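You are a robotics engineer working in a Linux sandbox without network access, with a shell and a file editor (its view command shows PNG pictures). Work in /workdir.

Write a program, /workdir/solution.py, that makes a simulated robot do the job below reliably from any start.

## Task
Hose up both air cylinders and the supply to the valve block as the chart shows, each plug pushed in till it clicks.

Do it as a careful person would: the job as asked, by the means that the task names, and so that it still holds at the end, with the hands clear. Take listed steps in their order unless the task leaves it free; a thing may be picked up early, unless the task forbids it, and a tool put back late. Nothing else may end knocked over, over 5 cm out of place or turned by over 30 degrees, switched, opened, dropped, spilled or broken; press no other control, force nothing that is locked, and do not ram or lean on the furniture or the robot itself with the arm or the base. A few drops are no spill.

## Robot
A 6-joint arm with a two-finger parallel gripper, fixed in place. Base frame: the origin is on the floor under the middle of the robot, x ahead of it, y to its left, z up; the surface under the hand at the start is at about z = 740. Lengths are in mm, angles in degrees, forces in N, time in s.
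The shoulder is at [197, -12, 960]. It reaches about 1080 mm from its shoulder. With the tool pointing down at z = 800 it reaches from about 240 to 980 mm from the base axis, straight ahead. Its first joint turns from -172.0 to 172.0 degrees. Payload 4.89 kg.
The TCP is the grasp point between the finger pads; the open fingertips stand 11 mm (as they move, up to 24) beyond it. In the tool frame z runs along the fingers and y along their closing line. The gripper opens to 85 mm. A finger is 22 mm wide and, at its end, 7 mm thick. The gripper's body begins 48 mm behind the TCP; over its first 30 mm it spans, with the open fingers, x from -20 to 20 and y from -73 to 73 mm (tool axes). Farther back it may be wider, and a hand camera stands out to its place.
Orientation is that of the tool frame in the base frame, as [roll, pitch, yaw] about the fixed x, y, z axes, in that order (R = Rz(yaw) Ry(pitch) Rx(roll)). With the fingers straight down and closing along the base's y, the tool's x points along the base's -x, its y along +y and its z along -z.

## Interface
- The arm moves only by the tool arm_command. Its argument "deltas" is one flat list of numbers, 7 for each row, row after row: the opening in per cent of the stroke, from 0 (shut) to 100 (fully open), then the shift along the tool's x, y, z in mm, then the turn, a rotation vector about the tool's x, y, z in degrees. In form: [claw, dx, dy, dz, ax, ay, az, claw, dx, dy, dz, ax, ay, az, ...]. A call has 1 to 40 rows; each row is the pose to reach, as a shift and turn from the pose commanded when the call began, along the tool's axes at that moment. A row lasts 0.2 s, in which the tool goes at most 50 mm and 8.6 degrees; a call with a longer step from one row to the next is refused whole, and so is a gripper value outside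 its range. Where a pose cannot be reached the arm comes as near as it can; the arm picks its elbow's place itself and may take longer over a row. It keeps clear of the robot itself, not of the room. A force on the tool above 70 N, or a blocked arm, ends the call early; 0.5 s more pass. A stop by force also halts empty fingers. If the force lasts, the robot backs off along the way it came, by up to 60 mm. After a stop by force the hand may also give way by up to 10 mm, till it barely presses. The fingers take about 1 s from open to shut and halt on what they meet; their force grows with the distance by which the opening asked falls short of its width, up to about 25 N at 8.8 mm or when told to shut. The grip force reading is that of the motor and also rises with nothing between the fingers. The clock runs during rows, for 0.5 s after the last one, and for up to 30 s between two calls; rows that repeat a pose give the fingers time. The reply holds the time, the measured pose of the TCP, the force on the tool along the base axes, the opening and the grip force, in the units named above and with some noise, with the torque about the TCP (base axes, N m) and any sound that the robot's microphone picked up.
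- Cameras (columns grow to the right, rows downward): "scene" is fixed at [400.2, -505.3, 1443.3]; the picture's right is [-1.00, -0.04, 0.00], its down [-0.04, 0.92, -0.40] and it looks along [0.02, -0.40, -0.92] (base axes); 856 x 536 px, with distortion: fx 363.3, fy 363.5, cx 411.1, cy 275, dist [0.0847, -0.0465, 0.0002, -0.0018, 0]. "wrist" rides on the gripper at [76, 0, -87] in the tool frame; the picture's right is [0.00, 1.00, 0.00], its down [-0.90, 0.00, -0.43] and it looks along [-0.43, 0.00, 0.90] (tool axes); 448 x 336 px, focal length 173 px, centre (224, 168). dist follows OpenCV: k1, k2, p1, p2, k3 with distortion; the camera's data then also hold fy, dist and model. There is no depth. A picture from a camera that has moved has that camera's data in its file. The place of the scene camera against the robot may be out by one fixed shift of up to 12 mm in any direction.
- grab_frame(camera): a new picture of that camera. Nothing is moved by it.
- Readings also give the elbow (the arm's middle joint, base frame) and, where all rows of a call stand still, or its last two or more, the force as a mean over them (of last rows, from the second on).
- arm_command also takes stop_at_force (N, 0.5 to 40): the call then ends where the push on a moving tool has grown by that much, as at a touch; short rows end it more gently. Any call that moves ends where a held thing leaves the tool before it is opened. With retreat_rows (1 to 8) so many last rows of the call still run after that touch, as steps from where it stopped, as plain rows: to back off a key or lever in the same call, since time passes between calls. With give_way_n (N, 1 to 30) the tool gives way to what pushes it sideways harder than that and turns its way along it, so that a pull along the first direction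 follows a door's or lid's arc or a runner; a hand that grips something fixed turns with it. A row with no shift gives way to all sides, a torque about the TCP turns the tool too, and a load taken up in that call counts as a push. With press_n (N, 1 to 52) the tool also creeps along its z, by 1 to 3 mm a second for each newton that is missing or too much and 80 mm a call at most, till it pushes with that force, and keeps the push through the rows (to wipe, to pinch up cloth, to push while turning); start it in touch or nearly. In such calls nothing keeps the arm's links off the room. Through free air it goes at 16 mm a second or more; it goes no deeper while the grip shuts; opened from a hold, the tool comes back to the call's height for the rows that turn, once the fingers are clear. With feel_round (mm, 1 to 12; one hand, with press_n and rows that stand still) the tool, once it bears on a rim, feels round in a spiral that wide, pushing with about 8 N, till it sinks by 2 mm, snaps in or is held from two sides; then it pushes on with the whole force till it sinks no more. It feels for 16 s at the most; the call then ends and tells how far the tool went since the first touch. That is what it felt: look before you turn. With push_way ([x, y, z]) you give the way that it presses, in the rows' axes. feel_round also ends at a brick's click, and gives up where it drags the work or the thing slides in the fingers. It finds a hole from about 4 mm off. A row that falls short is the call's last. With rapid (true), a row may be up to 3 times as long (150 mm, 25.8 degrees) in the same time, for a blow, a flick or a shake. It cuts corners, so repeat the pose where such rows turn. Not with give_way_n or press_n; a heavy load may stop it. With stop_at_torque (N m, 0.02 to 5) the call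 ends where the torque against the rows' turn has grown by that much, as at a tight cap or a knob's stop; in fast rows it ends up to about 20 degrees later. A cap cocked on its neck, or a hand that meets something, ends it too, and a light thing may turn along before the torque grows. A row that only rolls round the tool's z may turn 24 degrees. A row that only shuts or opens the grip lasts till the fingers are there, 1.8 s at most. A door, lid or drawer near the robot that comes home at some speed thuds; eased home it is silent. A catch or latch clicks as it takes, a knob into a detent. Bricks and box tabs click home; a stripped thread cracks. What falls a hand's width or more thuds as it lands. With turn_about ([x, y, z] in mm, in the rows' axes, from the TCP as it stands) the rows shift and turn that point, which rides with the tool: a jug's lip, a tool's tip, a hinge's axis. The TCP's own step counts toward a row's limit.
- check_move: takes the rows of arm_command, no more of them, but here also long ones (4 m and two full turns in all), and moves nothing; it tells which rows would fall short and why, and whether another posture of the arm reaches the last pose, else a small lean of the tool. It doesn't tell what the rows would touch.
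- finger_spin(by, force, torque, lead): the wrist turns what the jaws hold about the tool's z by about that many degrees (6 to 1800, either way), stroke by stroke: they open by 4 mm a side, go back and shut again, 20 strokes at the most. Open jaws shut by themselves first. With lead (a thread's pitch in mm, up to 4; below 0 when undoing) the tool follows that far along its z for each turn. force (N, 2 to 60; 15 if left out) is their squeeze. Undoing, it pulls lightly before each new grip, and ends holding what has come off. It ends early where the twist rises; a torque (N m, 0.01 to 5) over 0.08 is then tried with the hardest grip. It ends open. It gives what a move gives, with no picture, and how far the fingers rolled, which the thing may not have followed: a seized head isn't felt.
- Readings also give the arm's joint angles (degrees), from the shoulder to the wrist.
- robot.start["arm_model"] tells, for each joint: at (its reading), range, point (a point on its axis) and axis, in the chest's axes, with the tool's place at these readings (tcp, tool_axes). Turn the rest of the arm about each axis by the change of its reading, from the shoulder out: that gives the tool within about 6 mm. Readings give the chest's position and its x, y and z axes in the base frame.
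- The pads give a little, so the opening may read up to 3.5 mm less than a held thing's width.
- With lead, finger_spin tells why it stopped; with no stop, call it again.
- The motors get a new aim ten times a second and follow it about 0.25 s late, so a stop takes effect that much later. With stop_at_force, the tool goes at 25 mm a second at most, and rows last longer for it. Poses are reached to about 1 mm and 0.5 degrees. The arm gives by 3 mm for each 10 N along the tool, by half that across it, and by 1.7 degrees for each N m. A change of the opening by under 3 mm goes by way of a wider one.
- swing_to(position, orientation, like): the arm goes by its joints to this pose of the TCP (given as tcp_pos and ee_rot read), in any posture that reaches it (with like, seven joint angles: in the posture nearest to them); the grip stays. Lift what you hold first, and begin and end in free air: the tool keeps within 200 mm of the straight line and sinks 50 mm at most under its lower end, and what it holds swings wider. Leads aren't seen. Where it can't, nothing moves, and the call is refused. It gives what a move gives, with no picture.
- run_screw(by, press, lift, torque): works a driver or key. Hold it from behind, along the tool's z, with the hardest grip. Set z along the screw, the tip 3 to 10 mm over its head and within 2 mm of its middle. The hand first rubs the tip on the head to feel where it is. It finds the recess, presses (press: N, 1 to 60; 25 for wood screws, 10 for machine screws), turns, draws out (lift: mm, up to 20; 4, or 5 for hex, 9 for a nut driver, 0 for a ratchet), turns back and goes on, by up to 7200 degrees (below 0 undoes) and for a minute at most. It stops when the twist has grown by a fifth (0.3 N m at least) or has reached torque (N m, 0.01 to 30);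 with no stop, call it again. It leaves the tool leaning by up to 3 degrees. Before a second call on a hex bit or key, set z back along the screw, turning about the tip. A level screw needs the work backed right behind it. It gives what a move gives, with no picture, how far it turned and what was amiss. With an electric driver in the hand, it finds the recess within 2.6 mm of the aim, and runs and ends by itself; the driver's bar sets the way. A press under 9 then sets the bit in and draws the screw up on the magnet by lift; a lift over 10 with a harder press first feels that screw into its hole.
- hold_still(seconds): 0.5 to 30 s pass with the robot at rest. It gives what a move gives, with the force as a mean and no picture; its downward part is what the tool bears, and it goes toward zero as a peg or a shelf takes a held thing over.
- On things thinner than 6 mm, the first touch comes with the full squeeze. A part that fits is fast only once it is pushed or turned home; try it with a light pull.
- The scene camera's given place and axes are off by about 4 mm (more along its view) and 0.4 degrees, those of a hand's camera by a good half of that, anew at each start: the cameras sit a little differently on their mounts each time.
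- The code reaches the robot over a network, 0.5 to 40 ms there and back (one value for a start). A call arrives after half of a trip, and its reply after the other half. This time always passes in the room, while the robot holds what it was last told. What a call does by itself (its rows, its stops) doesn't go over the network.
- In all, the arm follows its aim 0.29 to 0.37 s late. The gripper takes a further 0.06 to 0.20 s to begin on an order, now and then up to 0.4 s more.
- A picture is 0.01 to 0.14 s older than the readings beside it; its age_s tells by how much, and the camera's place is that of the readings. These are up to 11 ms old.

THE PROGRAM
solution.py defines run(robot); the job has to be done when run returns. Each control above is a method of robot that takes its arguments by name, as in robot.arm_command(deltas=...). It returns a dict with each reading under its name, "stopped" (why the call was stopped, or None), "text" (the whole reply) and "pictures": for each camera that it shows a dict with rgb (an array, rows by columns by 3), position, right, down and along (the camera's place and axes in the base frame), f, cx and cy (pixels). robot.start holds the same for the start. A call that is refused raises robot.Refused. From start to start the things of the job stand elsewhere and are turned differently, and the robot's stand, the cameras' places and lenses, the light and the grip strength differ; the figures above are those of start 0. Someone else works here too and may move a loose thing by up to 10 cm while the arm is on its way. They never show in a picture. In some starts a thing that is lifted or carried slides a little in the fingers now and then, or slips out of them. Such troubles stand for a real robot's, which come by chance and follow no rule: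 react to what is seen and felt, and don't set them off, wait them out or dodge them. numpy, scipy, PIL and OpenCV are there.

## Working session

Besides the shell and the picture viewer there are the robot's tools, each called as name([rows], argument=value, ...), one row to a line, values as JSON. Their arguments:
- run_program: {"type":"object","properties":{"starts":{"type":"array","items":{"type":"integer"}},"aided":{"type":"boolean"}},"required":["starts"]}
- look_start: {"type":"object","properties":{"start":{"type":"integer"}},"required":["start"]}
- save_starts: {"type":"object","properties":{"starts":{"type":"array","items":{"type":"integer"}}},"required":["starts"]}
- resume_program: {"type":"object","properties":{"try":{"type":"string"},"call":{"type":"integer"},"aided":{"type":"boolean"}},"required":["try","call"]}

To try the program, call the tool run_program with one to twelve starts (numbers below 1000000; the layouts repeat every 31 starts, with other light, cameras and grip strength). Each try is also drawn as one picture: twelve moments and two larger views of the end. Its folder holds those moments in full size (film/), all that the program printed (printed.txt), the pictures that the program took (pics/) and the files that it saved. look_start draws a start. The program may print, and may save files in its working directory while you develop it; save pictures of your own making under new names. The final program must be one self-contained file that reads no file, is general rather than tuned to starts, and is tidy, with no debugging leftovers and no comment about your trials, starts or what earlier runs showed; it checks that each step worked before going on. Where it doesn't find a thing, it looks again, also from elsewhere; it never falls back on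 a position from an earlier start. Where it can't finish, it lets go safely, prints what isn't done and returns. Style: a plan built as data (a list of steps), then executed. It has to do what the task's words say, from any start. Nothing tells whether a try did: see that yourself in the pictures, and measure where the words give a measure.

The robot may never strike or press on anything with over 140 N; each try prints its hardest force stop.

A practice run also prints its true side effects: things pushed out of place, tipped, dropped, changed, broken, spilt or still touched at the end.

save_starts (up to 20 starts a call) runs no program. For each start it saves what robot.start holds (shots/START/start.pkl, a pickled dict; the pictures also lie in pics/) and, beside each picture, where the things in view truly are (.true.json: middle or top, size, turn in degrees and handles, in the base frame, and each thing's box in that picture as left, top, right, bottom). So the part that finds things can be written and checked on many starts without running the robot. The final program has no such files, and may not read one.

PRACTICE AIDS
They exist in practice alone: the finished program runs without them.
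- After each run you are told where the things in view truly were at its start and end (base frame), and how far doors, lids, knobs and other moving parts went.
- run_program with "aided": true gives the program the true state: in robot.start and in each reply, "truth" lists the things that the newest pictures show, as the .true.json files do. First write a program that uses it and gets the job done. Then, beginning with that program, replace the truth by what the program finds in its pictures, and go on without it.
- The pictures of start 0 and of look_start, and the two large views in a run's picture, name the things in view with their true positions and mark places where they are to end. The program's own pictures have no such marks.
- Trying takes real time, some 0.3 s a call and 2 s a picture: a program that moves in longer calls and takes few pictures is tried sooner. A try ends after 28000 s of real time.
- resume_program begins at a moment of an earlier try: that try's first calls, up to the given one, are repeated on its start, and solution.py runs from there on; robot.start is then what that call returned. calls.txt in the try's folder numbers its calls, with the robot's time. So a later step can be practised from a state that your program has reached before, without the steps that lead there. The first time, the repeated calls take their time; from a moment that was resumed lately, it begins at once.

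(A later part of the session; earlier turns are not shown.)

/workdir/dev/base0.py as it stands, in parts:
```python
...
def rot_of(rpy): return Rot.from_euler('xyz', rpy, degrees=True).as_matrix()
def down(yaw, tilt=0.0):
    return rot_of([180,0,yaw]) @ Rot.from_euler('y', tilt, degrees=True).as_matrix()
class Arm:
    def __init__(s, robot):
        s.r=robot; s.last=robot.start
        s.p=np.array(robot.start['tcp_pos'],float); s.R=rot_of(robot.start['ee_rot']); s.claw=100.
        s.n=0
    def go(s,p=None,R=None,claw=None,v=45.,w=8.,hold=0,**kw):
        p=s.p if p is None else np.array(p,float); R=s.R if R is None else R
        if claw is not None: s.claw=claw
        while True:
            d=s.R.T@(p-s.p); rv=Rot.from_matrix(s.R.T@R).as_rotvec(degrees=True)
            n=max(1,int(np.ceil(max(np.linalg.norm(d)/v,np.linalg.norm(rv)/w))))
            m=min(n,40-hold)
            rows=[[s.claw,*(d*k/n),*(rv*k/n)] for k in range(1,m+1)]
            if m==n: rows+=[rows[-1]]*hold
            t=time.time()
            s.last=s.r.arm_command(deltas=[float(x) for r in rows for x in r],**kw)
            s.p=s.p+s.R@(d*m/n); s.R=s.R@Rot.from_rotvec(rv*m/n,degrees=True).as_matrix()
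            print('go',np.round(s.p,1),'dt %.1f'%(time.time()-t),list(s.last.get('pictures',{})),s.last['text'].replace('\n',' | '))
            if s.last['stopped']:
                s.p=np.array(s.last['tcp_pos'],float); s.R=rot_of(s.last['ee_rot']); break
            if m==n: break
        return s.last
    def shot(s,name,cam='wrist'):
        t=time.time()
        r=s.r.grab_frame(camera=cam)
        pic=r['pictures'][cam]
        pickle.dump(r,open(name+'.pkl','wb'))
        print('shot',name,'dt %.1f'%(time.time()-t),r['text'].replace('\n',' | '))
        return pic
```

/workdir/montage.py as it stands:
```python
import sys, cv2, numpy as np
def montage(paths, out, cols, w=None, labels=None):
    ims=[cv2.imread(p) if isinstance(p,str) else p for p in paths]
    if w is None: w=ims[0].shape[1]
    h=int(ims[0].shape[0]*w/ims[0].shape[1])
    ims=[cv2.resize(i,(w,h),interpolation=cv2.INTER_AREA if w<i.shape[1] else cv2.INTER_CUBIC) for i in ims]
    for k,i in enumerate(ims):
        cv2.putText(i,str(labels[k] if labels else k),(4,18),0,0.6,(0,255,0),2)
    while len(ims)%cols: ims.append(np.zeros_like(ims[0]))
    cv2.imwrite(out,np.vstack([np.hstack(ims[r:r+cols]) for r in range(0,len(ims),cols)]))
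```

```bash
cd /workdir; ls runs/004_start10 runs/004_start10/*/ | head -80; head -c 2500 runs/004_start10/printed.txt; cat runs/004_start10/calls.txt | head; python3 -c "
from montage import *
import pickle
d='runs/004_start10/'
import glob
fs=sorted(glob.glob(d+'pics/*wrist.png'));print(fs)
montage(fs[1:7],'v/a.png',2,896);montage(fs[7:],'v/b.png',2,896)
"
```

```text
runs/004_start10:
a0.pkl
a1.pkl
b0.pkl
b1.pkl
b2.pkl
b3.pkl
b4.pkl
b5.pkl
c0.pkl
c1.pkl
c2.pkl
calls.txt
film
film.png
pics
printed.txt
s.pkl
solution.py

runs/004_start10/film/:
00_0s.png
01_0s.png
02_6s.png
03_6s.png
04_12s.png
05_12s.png
06_18s.png
07_18s.png
08_21s.png
09_21s.png
10_21s.png
11_21s.png

runs/004_start10/pics/:
000_scene.json
000_scene.png
000_wrist.json
000_wrist.png
002_wrist.json
002_wrist.png
004_wrist.json
004_wrist.png
007_wrist.json
007_wrist.png
009_wrist.json
009_wrist.png
011_wrist.json
011_wrist.png
014_wrist.json
014_wrist.png
016_wrist.json
016_wrist.png
018_wrist.json
018_wrist.png
021_wrist.json
021_wrist.png
023_wrist.json
023_wrist.png
025_wrist.json
025_wrist.png
026_scene.json
026_scene.png
/workdir/runs/004_start10 True ['Refused', 'start']
go [ 400. -420. 1050.] dt 1.8 [] clock: 3.0 | tcp_pos: [399.2, -419.4, 1049.5] | ee_rot: [179.8, -0.2, 89.7] | force: [-0.2, 0.9, -0.3] | moment: [0.01, -0.04, 0.0] | finger_gap: 85.2 | grasp_force: 0.0 | joint angles: [-65.5, 5.6, 0.0, 97.8, 103.3, 89.8, 24.8] | elbow: [85.2, -36.1, 1385.1] | joints allow a turn about the tool's z of: [150.0, -200.0] | chest position: [-0.2, 0.2, 959.9] | chest axes: [[1.0, 0.0, 0.0001], [0.0, 1.0, -0.0001], [-0.0001, 0.0001, 1.0]]
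shot a0 dt 1.0 taken
go [ 400. -480.  950.] dt 0.8 [] clock: 4.3 | tcp_pos: [401.7, -482.3, 950.2] | ee_rot: [-180.0, -0.2, 89.8] | force: [0.4, -0.2, -0.2] | moment: [-0.01, -0.02, -0.03] | finger_gap: 85.2 | grasp_force: 0.0 | joint angles: [-67.8, 17.1, 0.0, 99.2, 116.2, 89.9, 22.4] | elbow: [113.7, -111.6, 1364.2] | joints allow a turn about the tool's z of: [150.0, -190.0] | chest position: [-0.1, 0.1, 959.9] | chest axes: [[1.0, 0.0, 0.0], [0.0, 1.0, 0.0], [0.0, 0.0, 1.0]]
shot a1 dt 0.8 taken
go [ 150. -520.  830.] dt 1.1 [] clock: 6.3 | tcp_pos: [149.3, -521.5, 829.2] | ee_rot: [179.7, -0.1, 89.8] | force: [-0.1, 1.1, -0.3] | moment: [0.01, -0.01, -0.03] | finger_gap: 85.2 | grasp_force: 0.0 | joint angles: [-95.0, 20.1, 0.0, 117.1, 137.1, 89.8, -4.9] | elbow: [53.6, -144.7, 1357.4] | joints allow a turn about the tool's z of: [180.0, -170.0] | chest position: [-0.2, -0.0, 959.9] | chest axes: [[1.0, -0.0001, 0.0], [0.0001, 1.0, 0.0001], [0.0, -0.0001, 1.0]]
shot b0 dt 1.2 taken
go [ 270. -520.  830.] dt 0.7 [] clock: 7.6 | tcp_pos: [270.5, -522.0, 827.9] | ee_rot: [-179.8, -0.1, 89.8] | force: [0.2, 0.4, 0.4] | moment: [-0.01, -0.02, 0.01] | finger_gap: 85.2 | grasp_force: 0.1 | joint angles: [-81.8, 23.8, 0.0, 111.5, 135.1, 90.1, 8.4] | elbow: [89.7, -171.0, 1351.8] | joints allow a turn about the tool's z of: [160.0, -180.0] | chest position: [-0.0, 0.1, 959.9] | chest axes: [[1.0, 0.0001, -0.0001], [-0.0001, 1.0, 0.0], [0.0001, 0.0, 1.0]]
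shot b1 dt 0.5 taken
go [ 400. -520.  830.] dt 1.1 [] clock: 9.7 | tcp_pos: [401.8, -520.3, 830.2] | ee_rot: [179.9, -0.1, 89.8] | force: [-0.6, 0.0, -1.0] | moment: [0.02, -0.01, -0.01] | finger_gap: 85.2 | grasp_force: 0.0 | joint angles: [-69.2, 29.8, 0.0, 101.0, 130.8, 89.9, 21.0] | elbow: [143.4, -197.1, 1328.1] | joints allow a turn about the tool's z of: [150.0, -190.0] | chest position: [-0.1, 0.1, 959.9] | chest axes: [[1.0, 0.0, 0.0], [0.0, 1.0, 0.0], [0.0, 0.0, 1.0]]
shot b2 dt 0.7 take1 3.0 s arm_command
2 3.1 s grab_frame
3 4.3 s arm_command
4 4.3 s grab_frame
5 6.3 s arm_command
6 6.4 s grab_frame
7 7.6 s arm_command
8 7.7 s grab_frame
9 9.7 s arm_command
10 9.7 s grab_frame
['runs/004_start10/pics/000_wrist.png', 'runs/004_start10/pics/002_wrist.png', 'runs/004_start10/pics/004_wrist.png', 'runs/004_start10/pics/007_wrist.png', 'runs/004_start10/pics/009_wrist.png', 'runs/004_start10/pics/011_wrist.png', 'runs/004_start10/pics/014_wrist.png', 'runs/004_start10/pics/016_wrist.png', 'runs/004_start10/pics/018_wrist.png', 'runs/004_start10/pics/021_wrist.png', 'runs/004_start10/pics/023_wrist.png', 'runs/004_start10/pics/025_wrist.png']
```

View /workdir/v/a.png

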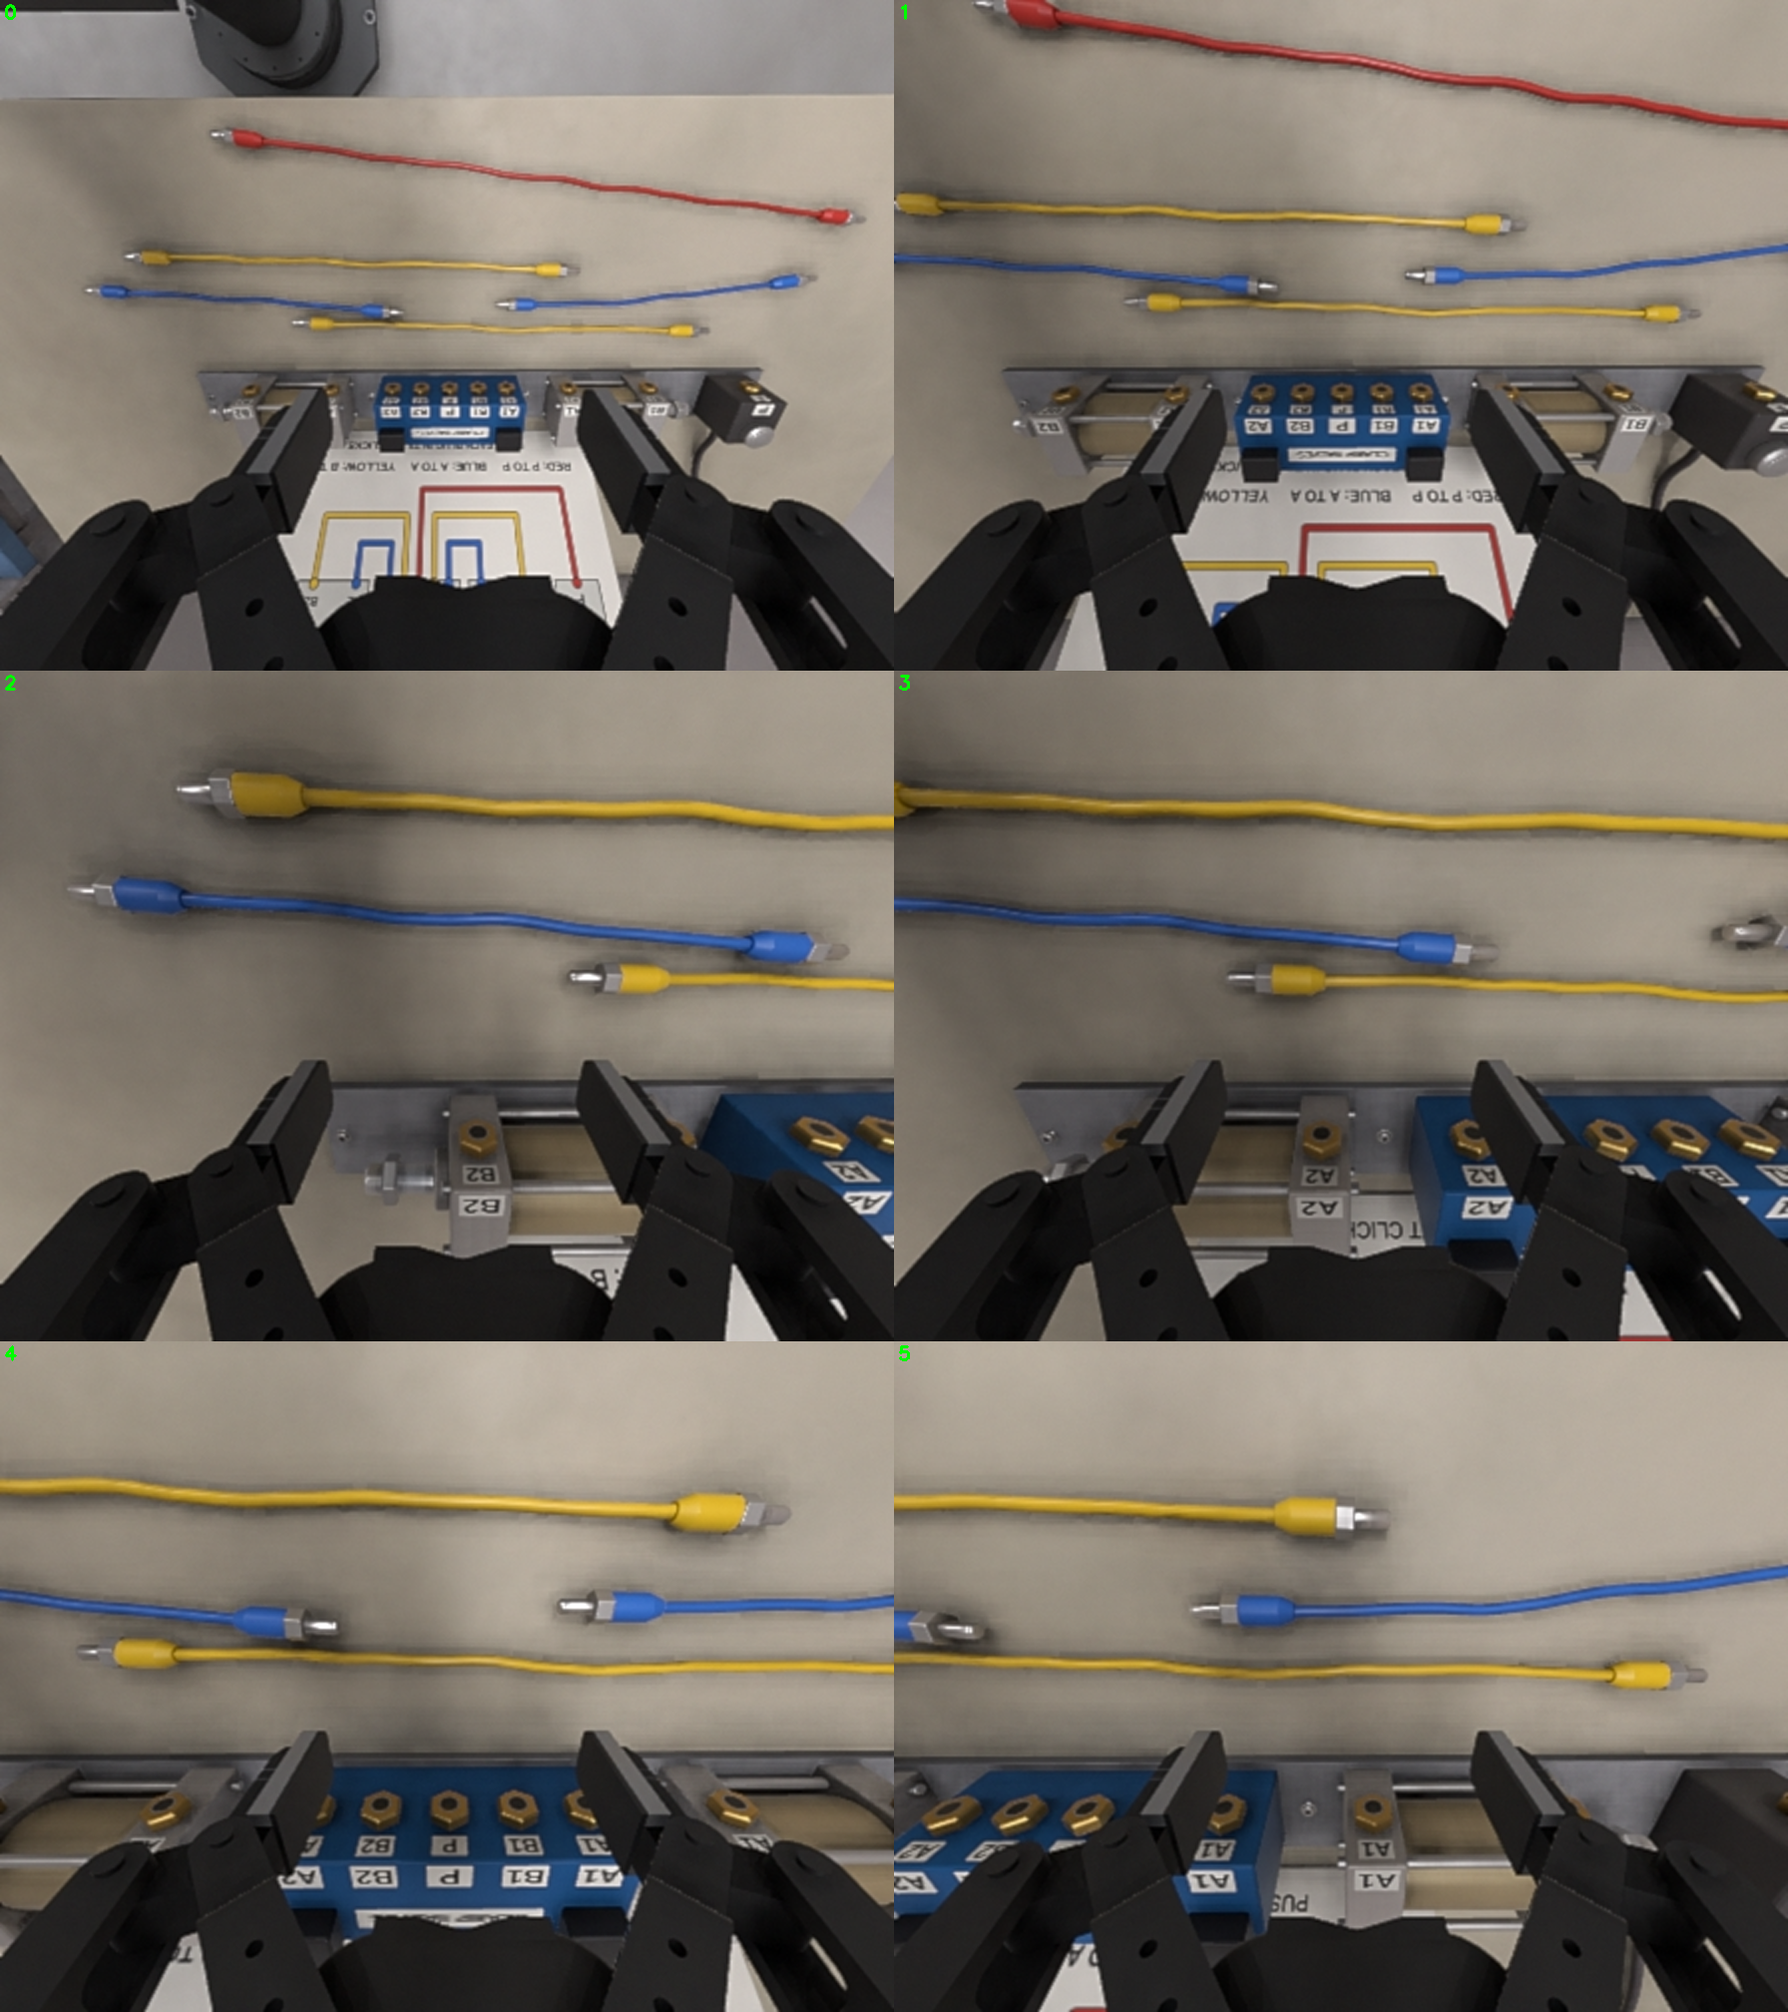

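View /workdir/v/b.png

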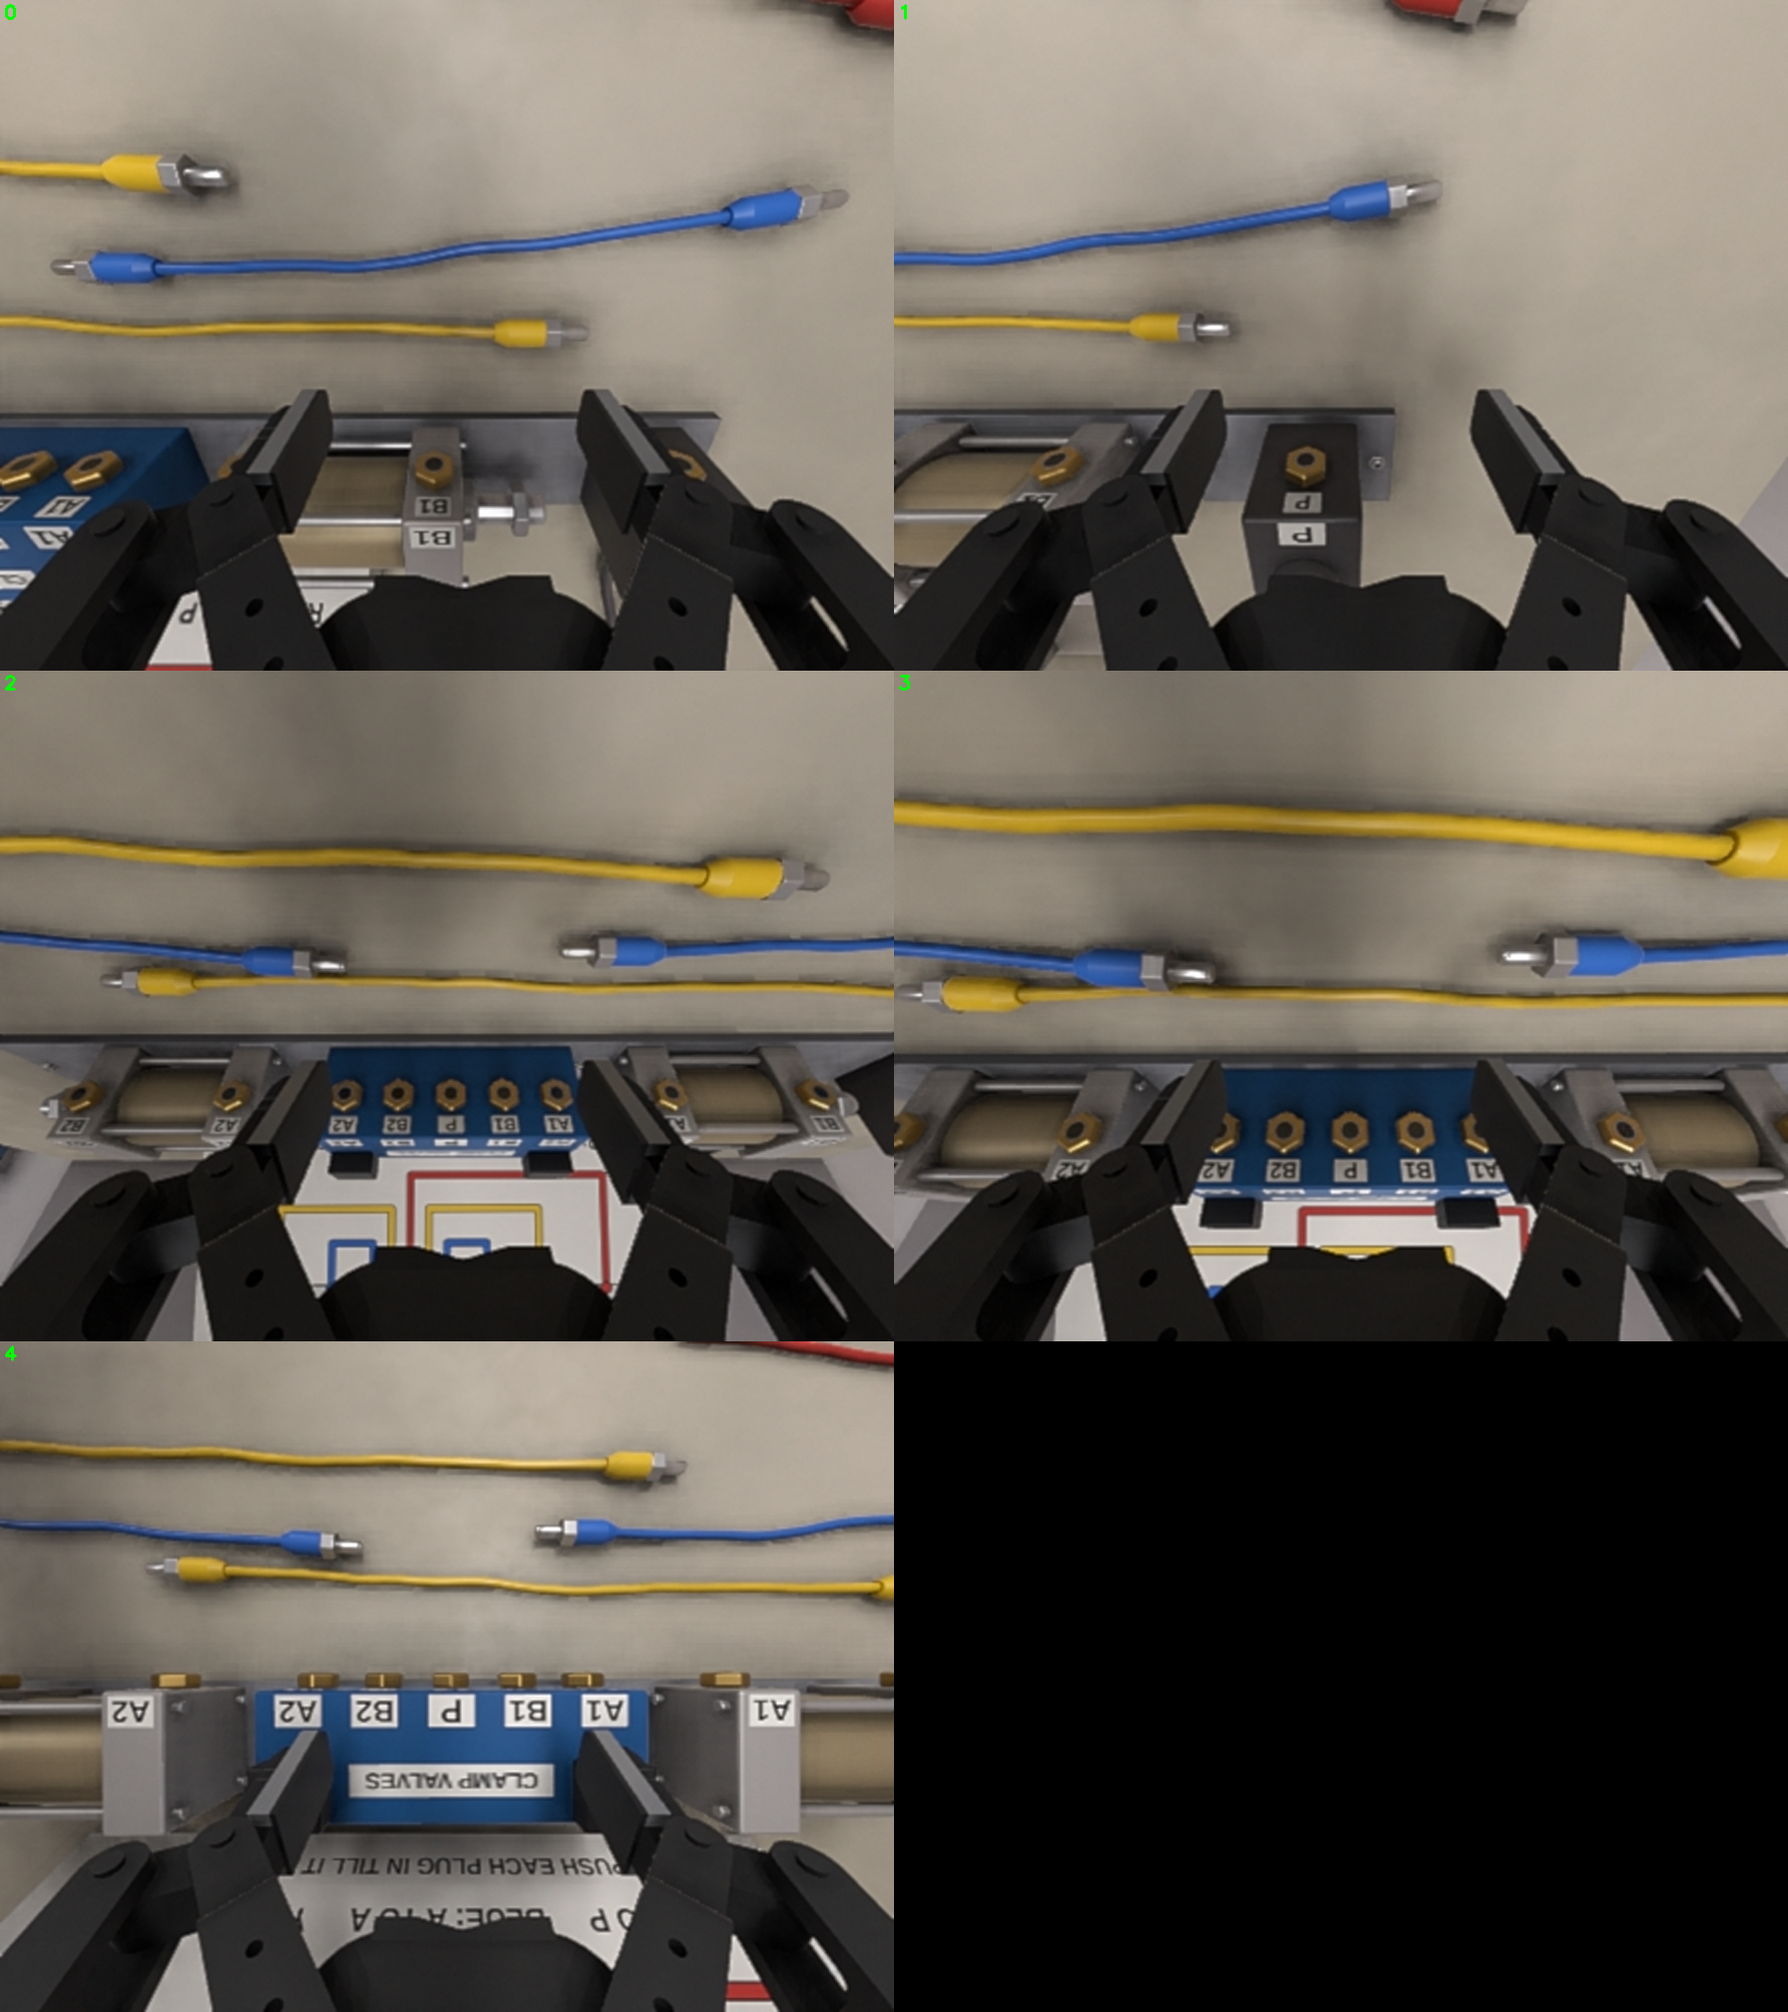

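```bash
cd /workdir; cat > dev/m1.py <<'E'
import pickle,numpy as np,cv2
from scipy.optimize import least_squares
np.set_printoptions(precision=2,suppress=True,linewidth=150)
d='runs/004_start10/'
P={n:pickle.load(open(d+n+'.pkl','rb')) for n in 'a0 a1 b0 b1 b2 b3 b4 b5 c0 c1 c2'.split()}
print(P['a0'].keys())
P={n:r['pictures']['wrist'] for n,r in P.items()}
for n,p in P.items():
    R=np.array([p['right'],p['down'],p['along']]).T
    Rt=np.array([[0,1,0],[-.9029,0,-.43],[-.43,0,.9029]]).T
    T=R@Rt.T
    print(n,p['position']-T@[76,0,-87],p['age_s'],p['f'])
# hole centres (2x montage px)
obs={'vP':[('a1',1344-896,393),('b2',450,1808-1344),('c0',451,1095-672),('c1',1353-896,1132-672)],
'vB2':[('a1',1305-896,392),('b2',381,1808-1344),('c0',398,1095-672),('c1',1288-896,1132-672),('b1',1683-896,1135-672)],
'vB1':[('a1',1384-896,393),('b2',518,1808-1344),('c0',504,1095-672),('c1',1418-896,1132-672)],
'vA2':[('a1',1266-896,392),('c0',345,1096-672),('b0',823,1133-672)],
'vA1':[('a1',1424-896,393),('c0',557,1096-672),('b3',1228-896,1811-1344),('b4',92,467)],
'cA2':[('b1',1325-896,1136-672),('b2',168,1808-1344),('c0',229,1096-672),('c1',1079-896,1132-672)],
'cA1':[('b3',1376-896,1811-1344),('b2',735,1808-1344),('c0',673,1096-672),('c1',1628-896,1132-672)],
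'cB2':[('b0',479,1135-672),('c0',81,1097-672),('a1',1068-896,392)],
'cB1':[('b4',435,465),('b5',1060-896,463),('c0',820,1096-672),('a1',1621-896,392)],
'sP':[('b5',1307-896,463),('a1',1767-896,391),('a0',748,389)],
'plate_l':[('b1',1025-896,1085-672),('a1',1008-896,367),('a0',201,371)],
'plate_r':[('b4',717,412),('b5',1396-896,408),('a0',762,368)],
}
def proj(p,X):
    v=X-p['position'];z=v@p['along'];return np.array([p['cx']+p['f']*(v@p['right'])/z,p['cy']+p['f']*(v@p['down'])/z])
for k,o in obs.items():
    r=least_squares(lambda X:np.concatenate([proj(P[n],X)-np.array([u+.5,v+.5])/2 for n,u,v in o]),[400,-600,770])
    print(k,r.x,r.fun)
E
python3 dev/m1.py
python3 -c "
import pickle,cv2,numpy as np
d='runs/004_start10/'
a=pickle.load(open(d+'b2.pkl','rb'))['pictures']['wrist']['rgb'][...,::-1]
b=pickle.load(open(d+'c1.pkl','rb'))['pictures']['wrist']['rgb'][...,::-1]
c=pickle.load(open(d+'b3.pkl','rb'))['pictures']['wrist']['rgb'][...,::-1]
z=lambda i:cv2.resize(i,None,fx=7,fy=7,interpolation=cv2.INTER_CUBIC)
cv2.imwrite('v/a.png',np.vstack([z(a[205:275,150:300]),z(b[205:275,150:300]),z(c[70:150,120:270])]))"
```

```text
dict_keys(['stopped', 'text', 'taken', 'pictures'])
a0 [ 399.89 -419.87 1049.23] 0.051 173.4
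a1 [ 402.69 -482.92  949.86] 0.048 173.4
b0 [ 150.04 -522.43  829.05] 0.049 173.4
b1 [ 271.24 -522.56  827.87] 0.046 173.4
b2 [ 402.35 -520.68  830.09] 0.043 173.4
b3 [ 529.73 -519.69  828.62] 0.051 173.4
b4 [ 648.23 -520.65  828.87] 0.048 173.4
b5 [ 780.77 -524.94  827.17] 0.023 173.4
c0 [ 400.68 -470.05  830.46] 0.034 173.4
c1 [ 398.98 -500.6   799.01] 0.03 173.4
c2 [ 401.29 -609.64  857.56] 0.047 173.4
vP [ 403.48 -579.52  786.18] [ 0.36 -0.55 -0.01  0.37  0.24  0.14 -0.4  -0.21]
vB2 [ 382.67 -542.01  813.88] [  5.97 -10.34   8.03  -8.21   7.26  12.84   7.13  22.69 -23.04  -7.62]
vB1 [ 438.01 -579.64  786.16] [ 0.28 -0.54 -0.03  0.34  0.16  0.14 -0.27 -0.17]
vA2 [ 335.57 -576.69  788.33] [-0.24 -0.61  0.4   0.51 -0.17  0.02]
vA1 [ 471.53 -577.05  788.35] [ 0.04 -1.12  0.13  0.52 -0.7   0.72  0.59 -0.35]
cA2 [ 261.52 -576.78  787.53] [-0.36 -0.33 -0.67 -0.19  0.94 -0.01  0.31  0.3 ]
cA1 [ 546.28 -577.11  787.67] [ 0.52  0.02  0.09 -0.73 -0.1  -0.02 -0.55  0.73]
cB2 [ 165.56 -577.08  788.16] [-0.04  0.01  0.14  0.12 -0.12 -0.24]
cB1 [ 641.63 -577.7   787.65] [-0.07  0.62  0.06 -0.32 -0.29  0.05  0.4  -0.77]
sP [ 762.73 -577.4   788.99] [-0.1   0.53 -1.11 -0.14  1.78 -1.1 ]
plate_l [  81.71 -575.51  749.41] [-0.38 -0.1   0.43  0.11  0.23  0.05]
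plate_r [ 811.96 -577.76  744.52] [-0.01 -0.01  0.01  0.05  0.   -0.08]
```

View /workdir/v/a.png

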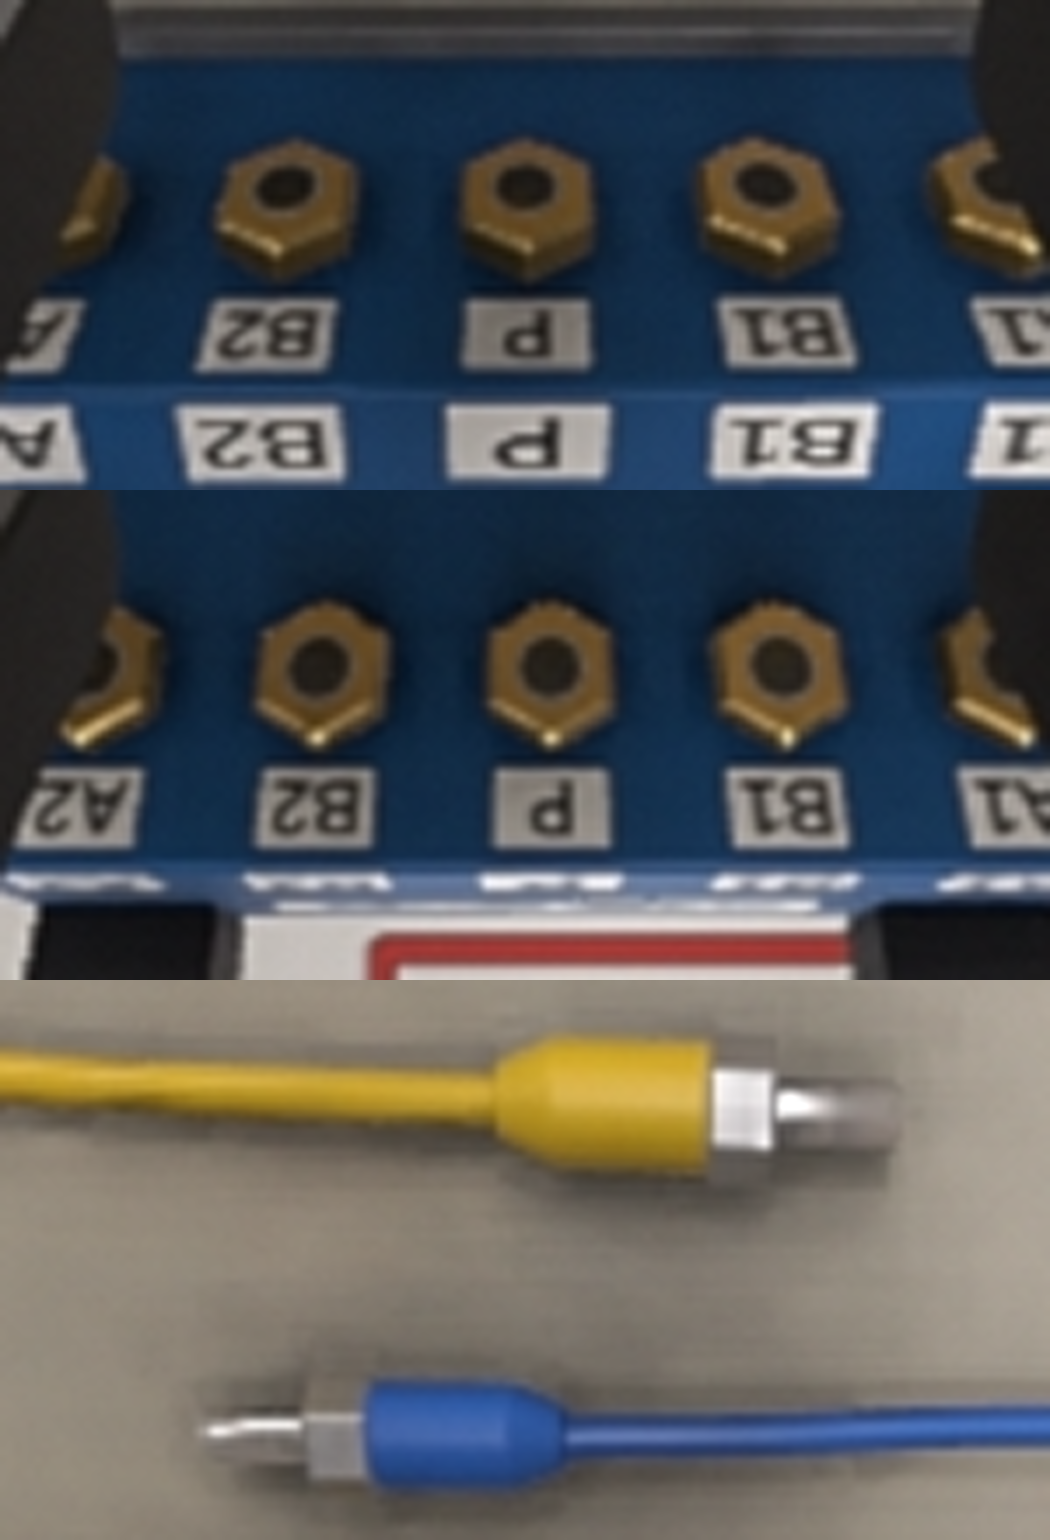

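```bash
cd /workdir; python3 - <<'E'
s=open('dev/base0.py').read()
s=s.replace("""print('go',np.round(s.p,1),'dt %.1f'%(time.time()-t),list(s.last.get('pictures',{})),s.last['text'].replace('\\n',' | '))""",
"""L=s.last
            print('go',np.round(s.p,1),'err',np.round(L['tcp_pos']-s.p,1),np.round(Rot.from_matrix(rot_of(L['ee_rot'])@s.R.T).as_rotvec(degrees=True),2),'F',L['force'],'M',L['moment'],'gap',L['finger_gap'],L['grasp_force'],'t',L['clock'],[x for x in L['text'].split('\\n') if x.split(':')[0] not in KNOWN])""")
s=s.replace("class Arm:","""KNOWN=['clock','tcp_pos','ee_rot','force','moment','finger_gap','grasp_force','joint angles','elbow',"joints allow a turn about the tool's z of",'chest position','chest axes']
class Arm:""")
s=s.replace("""        print('shot',name,'dt %.1f'%(time.time()-t),r['text'].replace('\\n',' | '))\n""","")
open('dev/base0.py','w').write(s)
E
cat dev/base0.py > solution.py; cat >> solution.py <<'E'
def run(robot):
    a=Arm(robot)
    a.go([400,-420,950],down(90))
    for i in range(3): a.go()
    a.go([650,-520,830])
    for i in range(3): a.go()
    for i in range(4): a.go(a.p+[1,0,0])
    for i in range(4): a.go(a.p+[-.5,0,0])
    for i in range(4): a.go(a.p+[0,0,.5])
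    for i in range(4): a.go(a.p+[0,-.5,0])
    a.go([400,-520,830],v=15)
    a.go(hold=5)
    u=np.array([np.cos(np.radians(-5)),np.sin(np.radians(-5)),0])
    g=np.array([479,-488,766.])+u*11
    a.go(g+[0,0,50],down(-5),claw=40); a.shot('p0')
    a.go(g,v=10); a.shot('p1')
    a.go(claw=0); a.shot('p2')
    a.go(g+[0,0,100],v=20); a.shot('p3'); a.shot('s0','scene')
    a.go([471.5,-577+60,787.5+18.5+40],down(90),v=20,w=6); a.shot('p4'); a.shot('s1','scene')
    a.go([471.5,-577+45,787.5+18.5],v=10); a.go(hold=3); a.shot('p5')
    for k in range(16):
        a.go(a.p+[0,-1.5,0],hold=2)
        if a.last['force'][1]>25: break
    a.shot('p6')
    a.go(claw=35); a.shot('p7')
    a.go(a.p+[0,0,80],v=20); a.shot('p8'); a.shot('s2','scene')
E
```

```text
(no output)
```

run_program(starts=[10])

```text
start 10: the program ran to its end; ended at 63 s after 60 calls; force stops 0; side effects: none; picture: runs/005_start10/film.png
truly, at the start (base frame, mm): red air hose middle [507.0, -353.0, 743.0]; red hose plug middle [820.0, -392.0, 747.0], turned -5.0 degrees; red hose plug middle [194.0, -314.0, 747.0], turned -5.0 degrees; yellow air hose middle [464.0, -520.0, 744.0]; yellow hose plug middle [694.0, -524.0, 747.0], turned -1.0 degrees; yellow hose plug middle [235.0, -511.0, 747.0], turned 2.0 degrees; yellow air hose middle [293.0, -438.0, 744.0]; yellow hose plug middle [523.0, -447.0, 747.0], turned 4.0 degrees; yellow hose plug middle [64.0, -430.0, 747.0], turned 1.0 degrees; blue air hose middle [638.0, -482.0, 744.0]; blue hose plug middle [797.0, -461.0, 747.0], turned 11.0 degrees; blue hose plug middle [479.0, -488.0, 747.0], turned -5.0 degrees; blue air hose middle [161.0, -483.0, 744.0]; blue hose plug middle [320.0, -496.0, 747.0],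 turned -6.0 degrees; blue hose plug middle [1.0, -469.0, 747.0], turned -4.0 degrees; hose chart middle [380.0, -776.0, 873.0], turned 180.0 degrees
truly, at the end (base frame, mm): red air hose middle [507.0, -352.0, 743.0]; red hose plug middle [820.0, -392.0, 748.0], turned -50.0 degrees; yellow air hose middle [464.0, -517.0, 744.0]; yellow hose plug middle [694.0, -524.0, 747.0], turned 3.0 degrees; yellow hose plug middle [234.0, -511.0, 748.0], turned -6.0 degrees; yellow air hose middle [293.0, -438.0, 744.0]; yellow hose plug middle [523.0, -447.0, 747.0], turned 24.0 degrees; yellow hose plug middle [64.0, -430.0, 747.0], turned -1.0 degrees; blue air hose middle [546.0, -440.0, 753.0]; blue hose plug middle [694.0, -385.0, 748.0], turned -170.0 degrees; blue hose plug middle [418.0, -531.0, 749.0], turned -137.0 degrees; blue air hose middle [161.0, -483.0, 744.0]; blue hose plug middle [320.0, -496.0, 747.0], turned -6.0 degrees; blue hose plug middle [1.0, -469.0, 747.0], turned -4.0 degrees; hose chart middle [380.0, -776.0, 873.0], turned 180.0 degrees
0.   0.  -0.1] F [0.3, -1.0, 0.4] M [0.01, -0.03, -0.04] gap 14.6 40.6 t 43.8 ['mean force: [-0.22, 0.23, -0.42]']
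go [ 471.5 -533.5  806. ] err [ 0.  -0.3  0.3] [-0.   0.  -0.1] F [-0.1, 0.6, -0.3] M [-0.03, -0.01, -0.01] gap 14.6 40.6 t 45.1 ['mean force: [0.15, 0.02, -0.13]']
go [ 471.5 -535.   806. ] err [ 0.  -0.6  0.2] [-0.   0.  -0.1] F [-0.3, -0.9, -0.2] M [0.01, 0.03, -0.01] gap 14.6 40.4 t 46.3 ['mean force: [-0.03, -0.02, -0.6]']
go [ 471.5 -536.5  806. ] err [0.  0.9 0.2] [-0.   0.  -0.1] F [-0.4, 0.3, -0.6] M [0.02, 0.02, -0.03] gap 14.6 40.6 t 47.5 ['mean force: [0.33, -0.05, -0.31]']
go [ 471.5 -538.   806. ] err [ 1.   0.1 -0.1] [-0.   0.  -0.1] F [-0.5, -0.8, -0.2] M [0.01, -0.01, -0.01] gap 14.6 40.7 t 48.7 ['mean force: [-0.03, 0.32, -0.11]']
go [ 471.5 -539.5  806. ] err [0.3 0.6 0.2] [-0.   0.  -0.1] F [-0.3, 0.2, -0.1] M [-0.02, -0.01, -0.03] gap 14.6 40.3 t 50.0 ['mean force: [-0.17, 0.24, -0.35]']
go [ 471.5 -541.   806. ] err [-0.7  0.2 -0.3] [-0.   0.  -0.1] F [0.7, 0.1, -0.7] M [-0.01, 0.03, -0.03] gap 14.6 41.0 t 51.2 ['mean force: [-0.01, -0.16, -0.41]']
go [ 471.5 -542.5  806. ] err [ 0.2  1.1 -0.1] [ 0.1 -0.  -0.1] F [-0.6, 2.7, -0.4] M [0.02, 0.01, -0.01] gap 14.6 40.6 t 52.4 ['mean force: [-0.42, 1.99, -0.06]']
go [ 471.5 -544.   806. ] err [0.2 2.5 0.1] [ 0.4  0.1 -0.1] F [-1.2, 6.7, -1.4] M [0.13, 0.0, -0.02] gap 14.6 41.0 t 53.6 ['mean force: [-0.94, 6.12, -1.01]']
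go [ 471.5 -545.5  806. ] err [0.  3.9 0.1] [0.5 0.  0. ] F [1.1, 13.0, 1.3] M [0.13, -0.01, 0.0] gap 14.6 40.8 t 54.8 ['mean force: [0.38, 12.02, 1.67]']
go [ 471.5 -547.   806. ] err [-0.1  5.3  0.2] [0.8 0.  0.1] F [1.2, 13.4, -0.1] M [0.2, -0.05, 0.02] gap 14.6 41.2 t 56.1 ['mean force: [0.68, 14.22, -0.15]']
go [ 471.5 -548.5  806. ] err [-0.1  6.7  0.2] [0.9 0.1 0.1] F [-0.5, 16.4, 0.5] M [0.26, 0.02, 0.01] gap 14.6 40.8 t 57.3 ['mean force: [-0.12, 16.98, 0.52]']
go [ 471.5 -550.   806. ] err [-0.2  7.9 -0.3] [1.  0.1 0.1] F [-0.8, 23.4, 2.3] M [0.26, 0.01, 0.02] gap 14.6 41.7 t 58.5 ['mean force: [-0.42, 22.2, 2.57]']
go [ 471.5 -551.5  806. ] err [ 0.   8.8 -0.9] [1.3 0.2 0.1] F [-1.3, 26.9, 1.7] M [0.38, 0.02, 0.01] gap 14.6 40.6 t 59.7 ['mean force: [-1.19, 26.71, 1.57]']
go [ 471.5 -551.5  806. ] err [ 0.   9.  -0.8] [1.3 0.2 0. ] F [0.5, 0.1, 0.7] M [-0.01, -0.02, 0.0] gap 30.1 0.0 t 61.8 ['mean force: [0.18, 0.76, -0.26]']
go [ 471.5 -551.5  886. ] err [-0.1  1.2 -0.2] [0.1 0.1 0. ] F [0.5, -0.3, 0.7] M [0.02, -0.04, 0.02] gap 30.1 0.0 t 63.3 []
```

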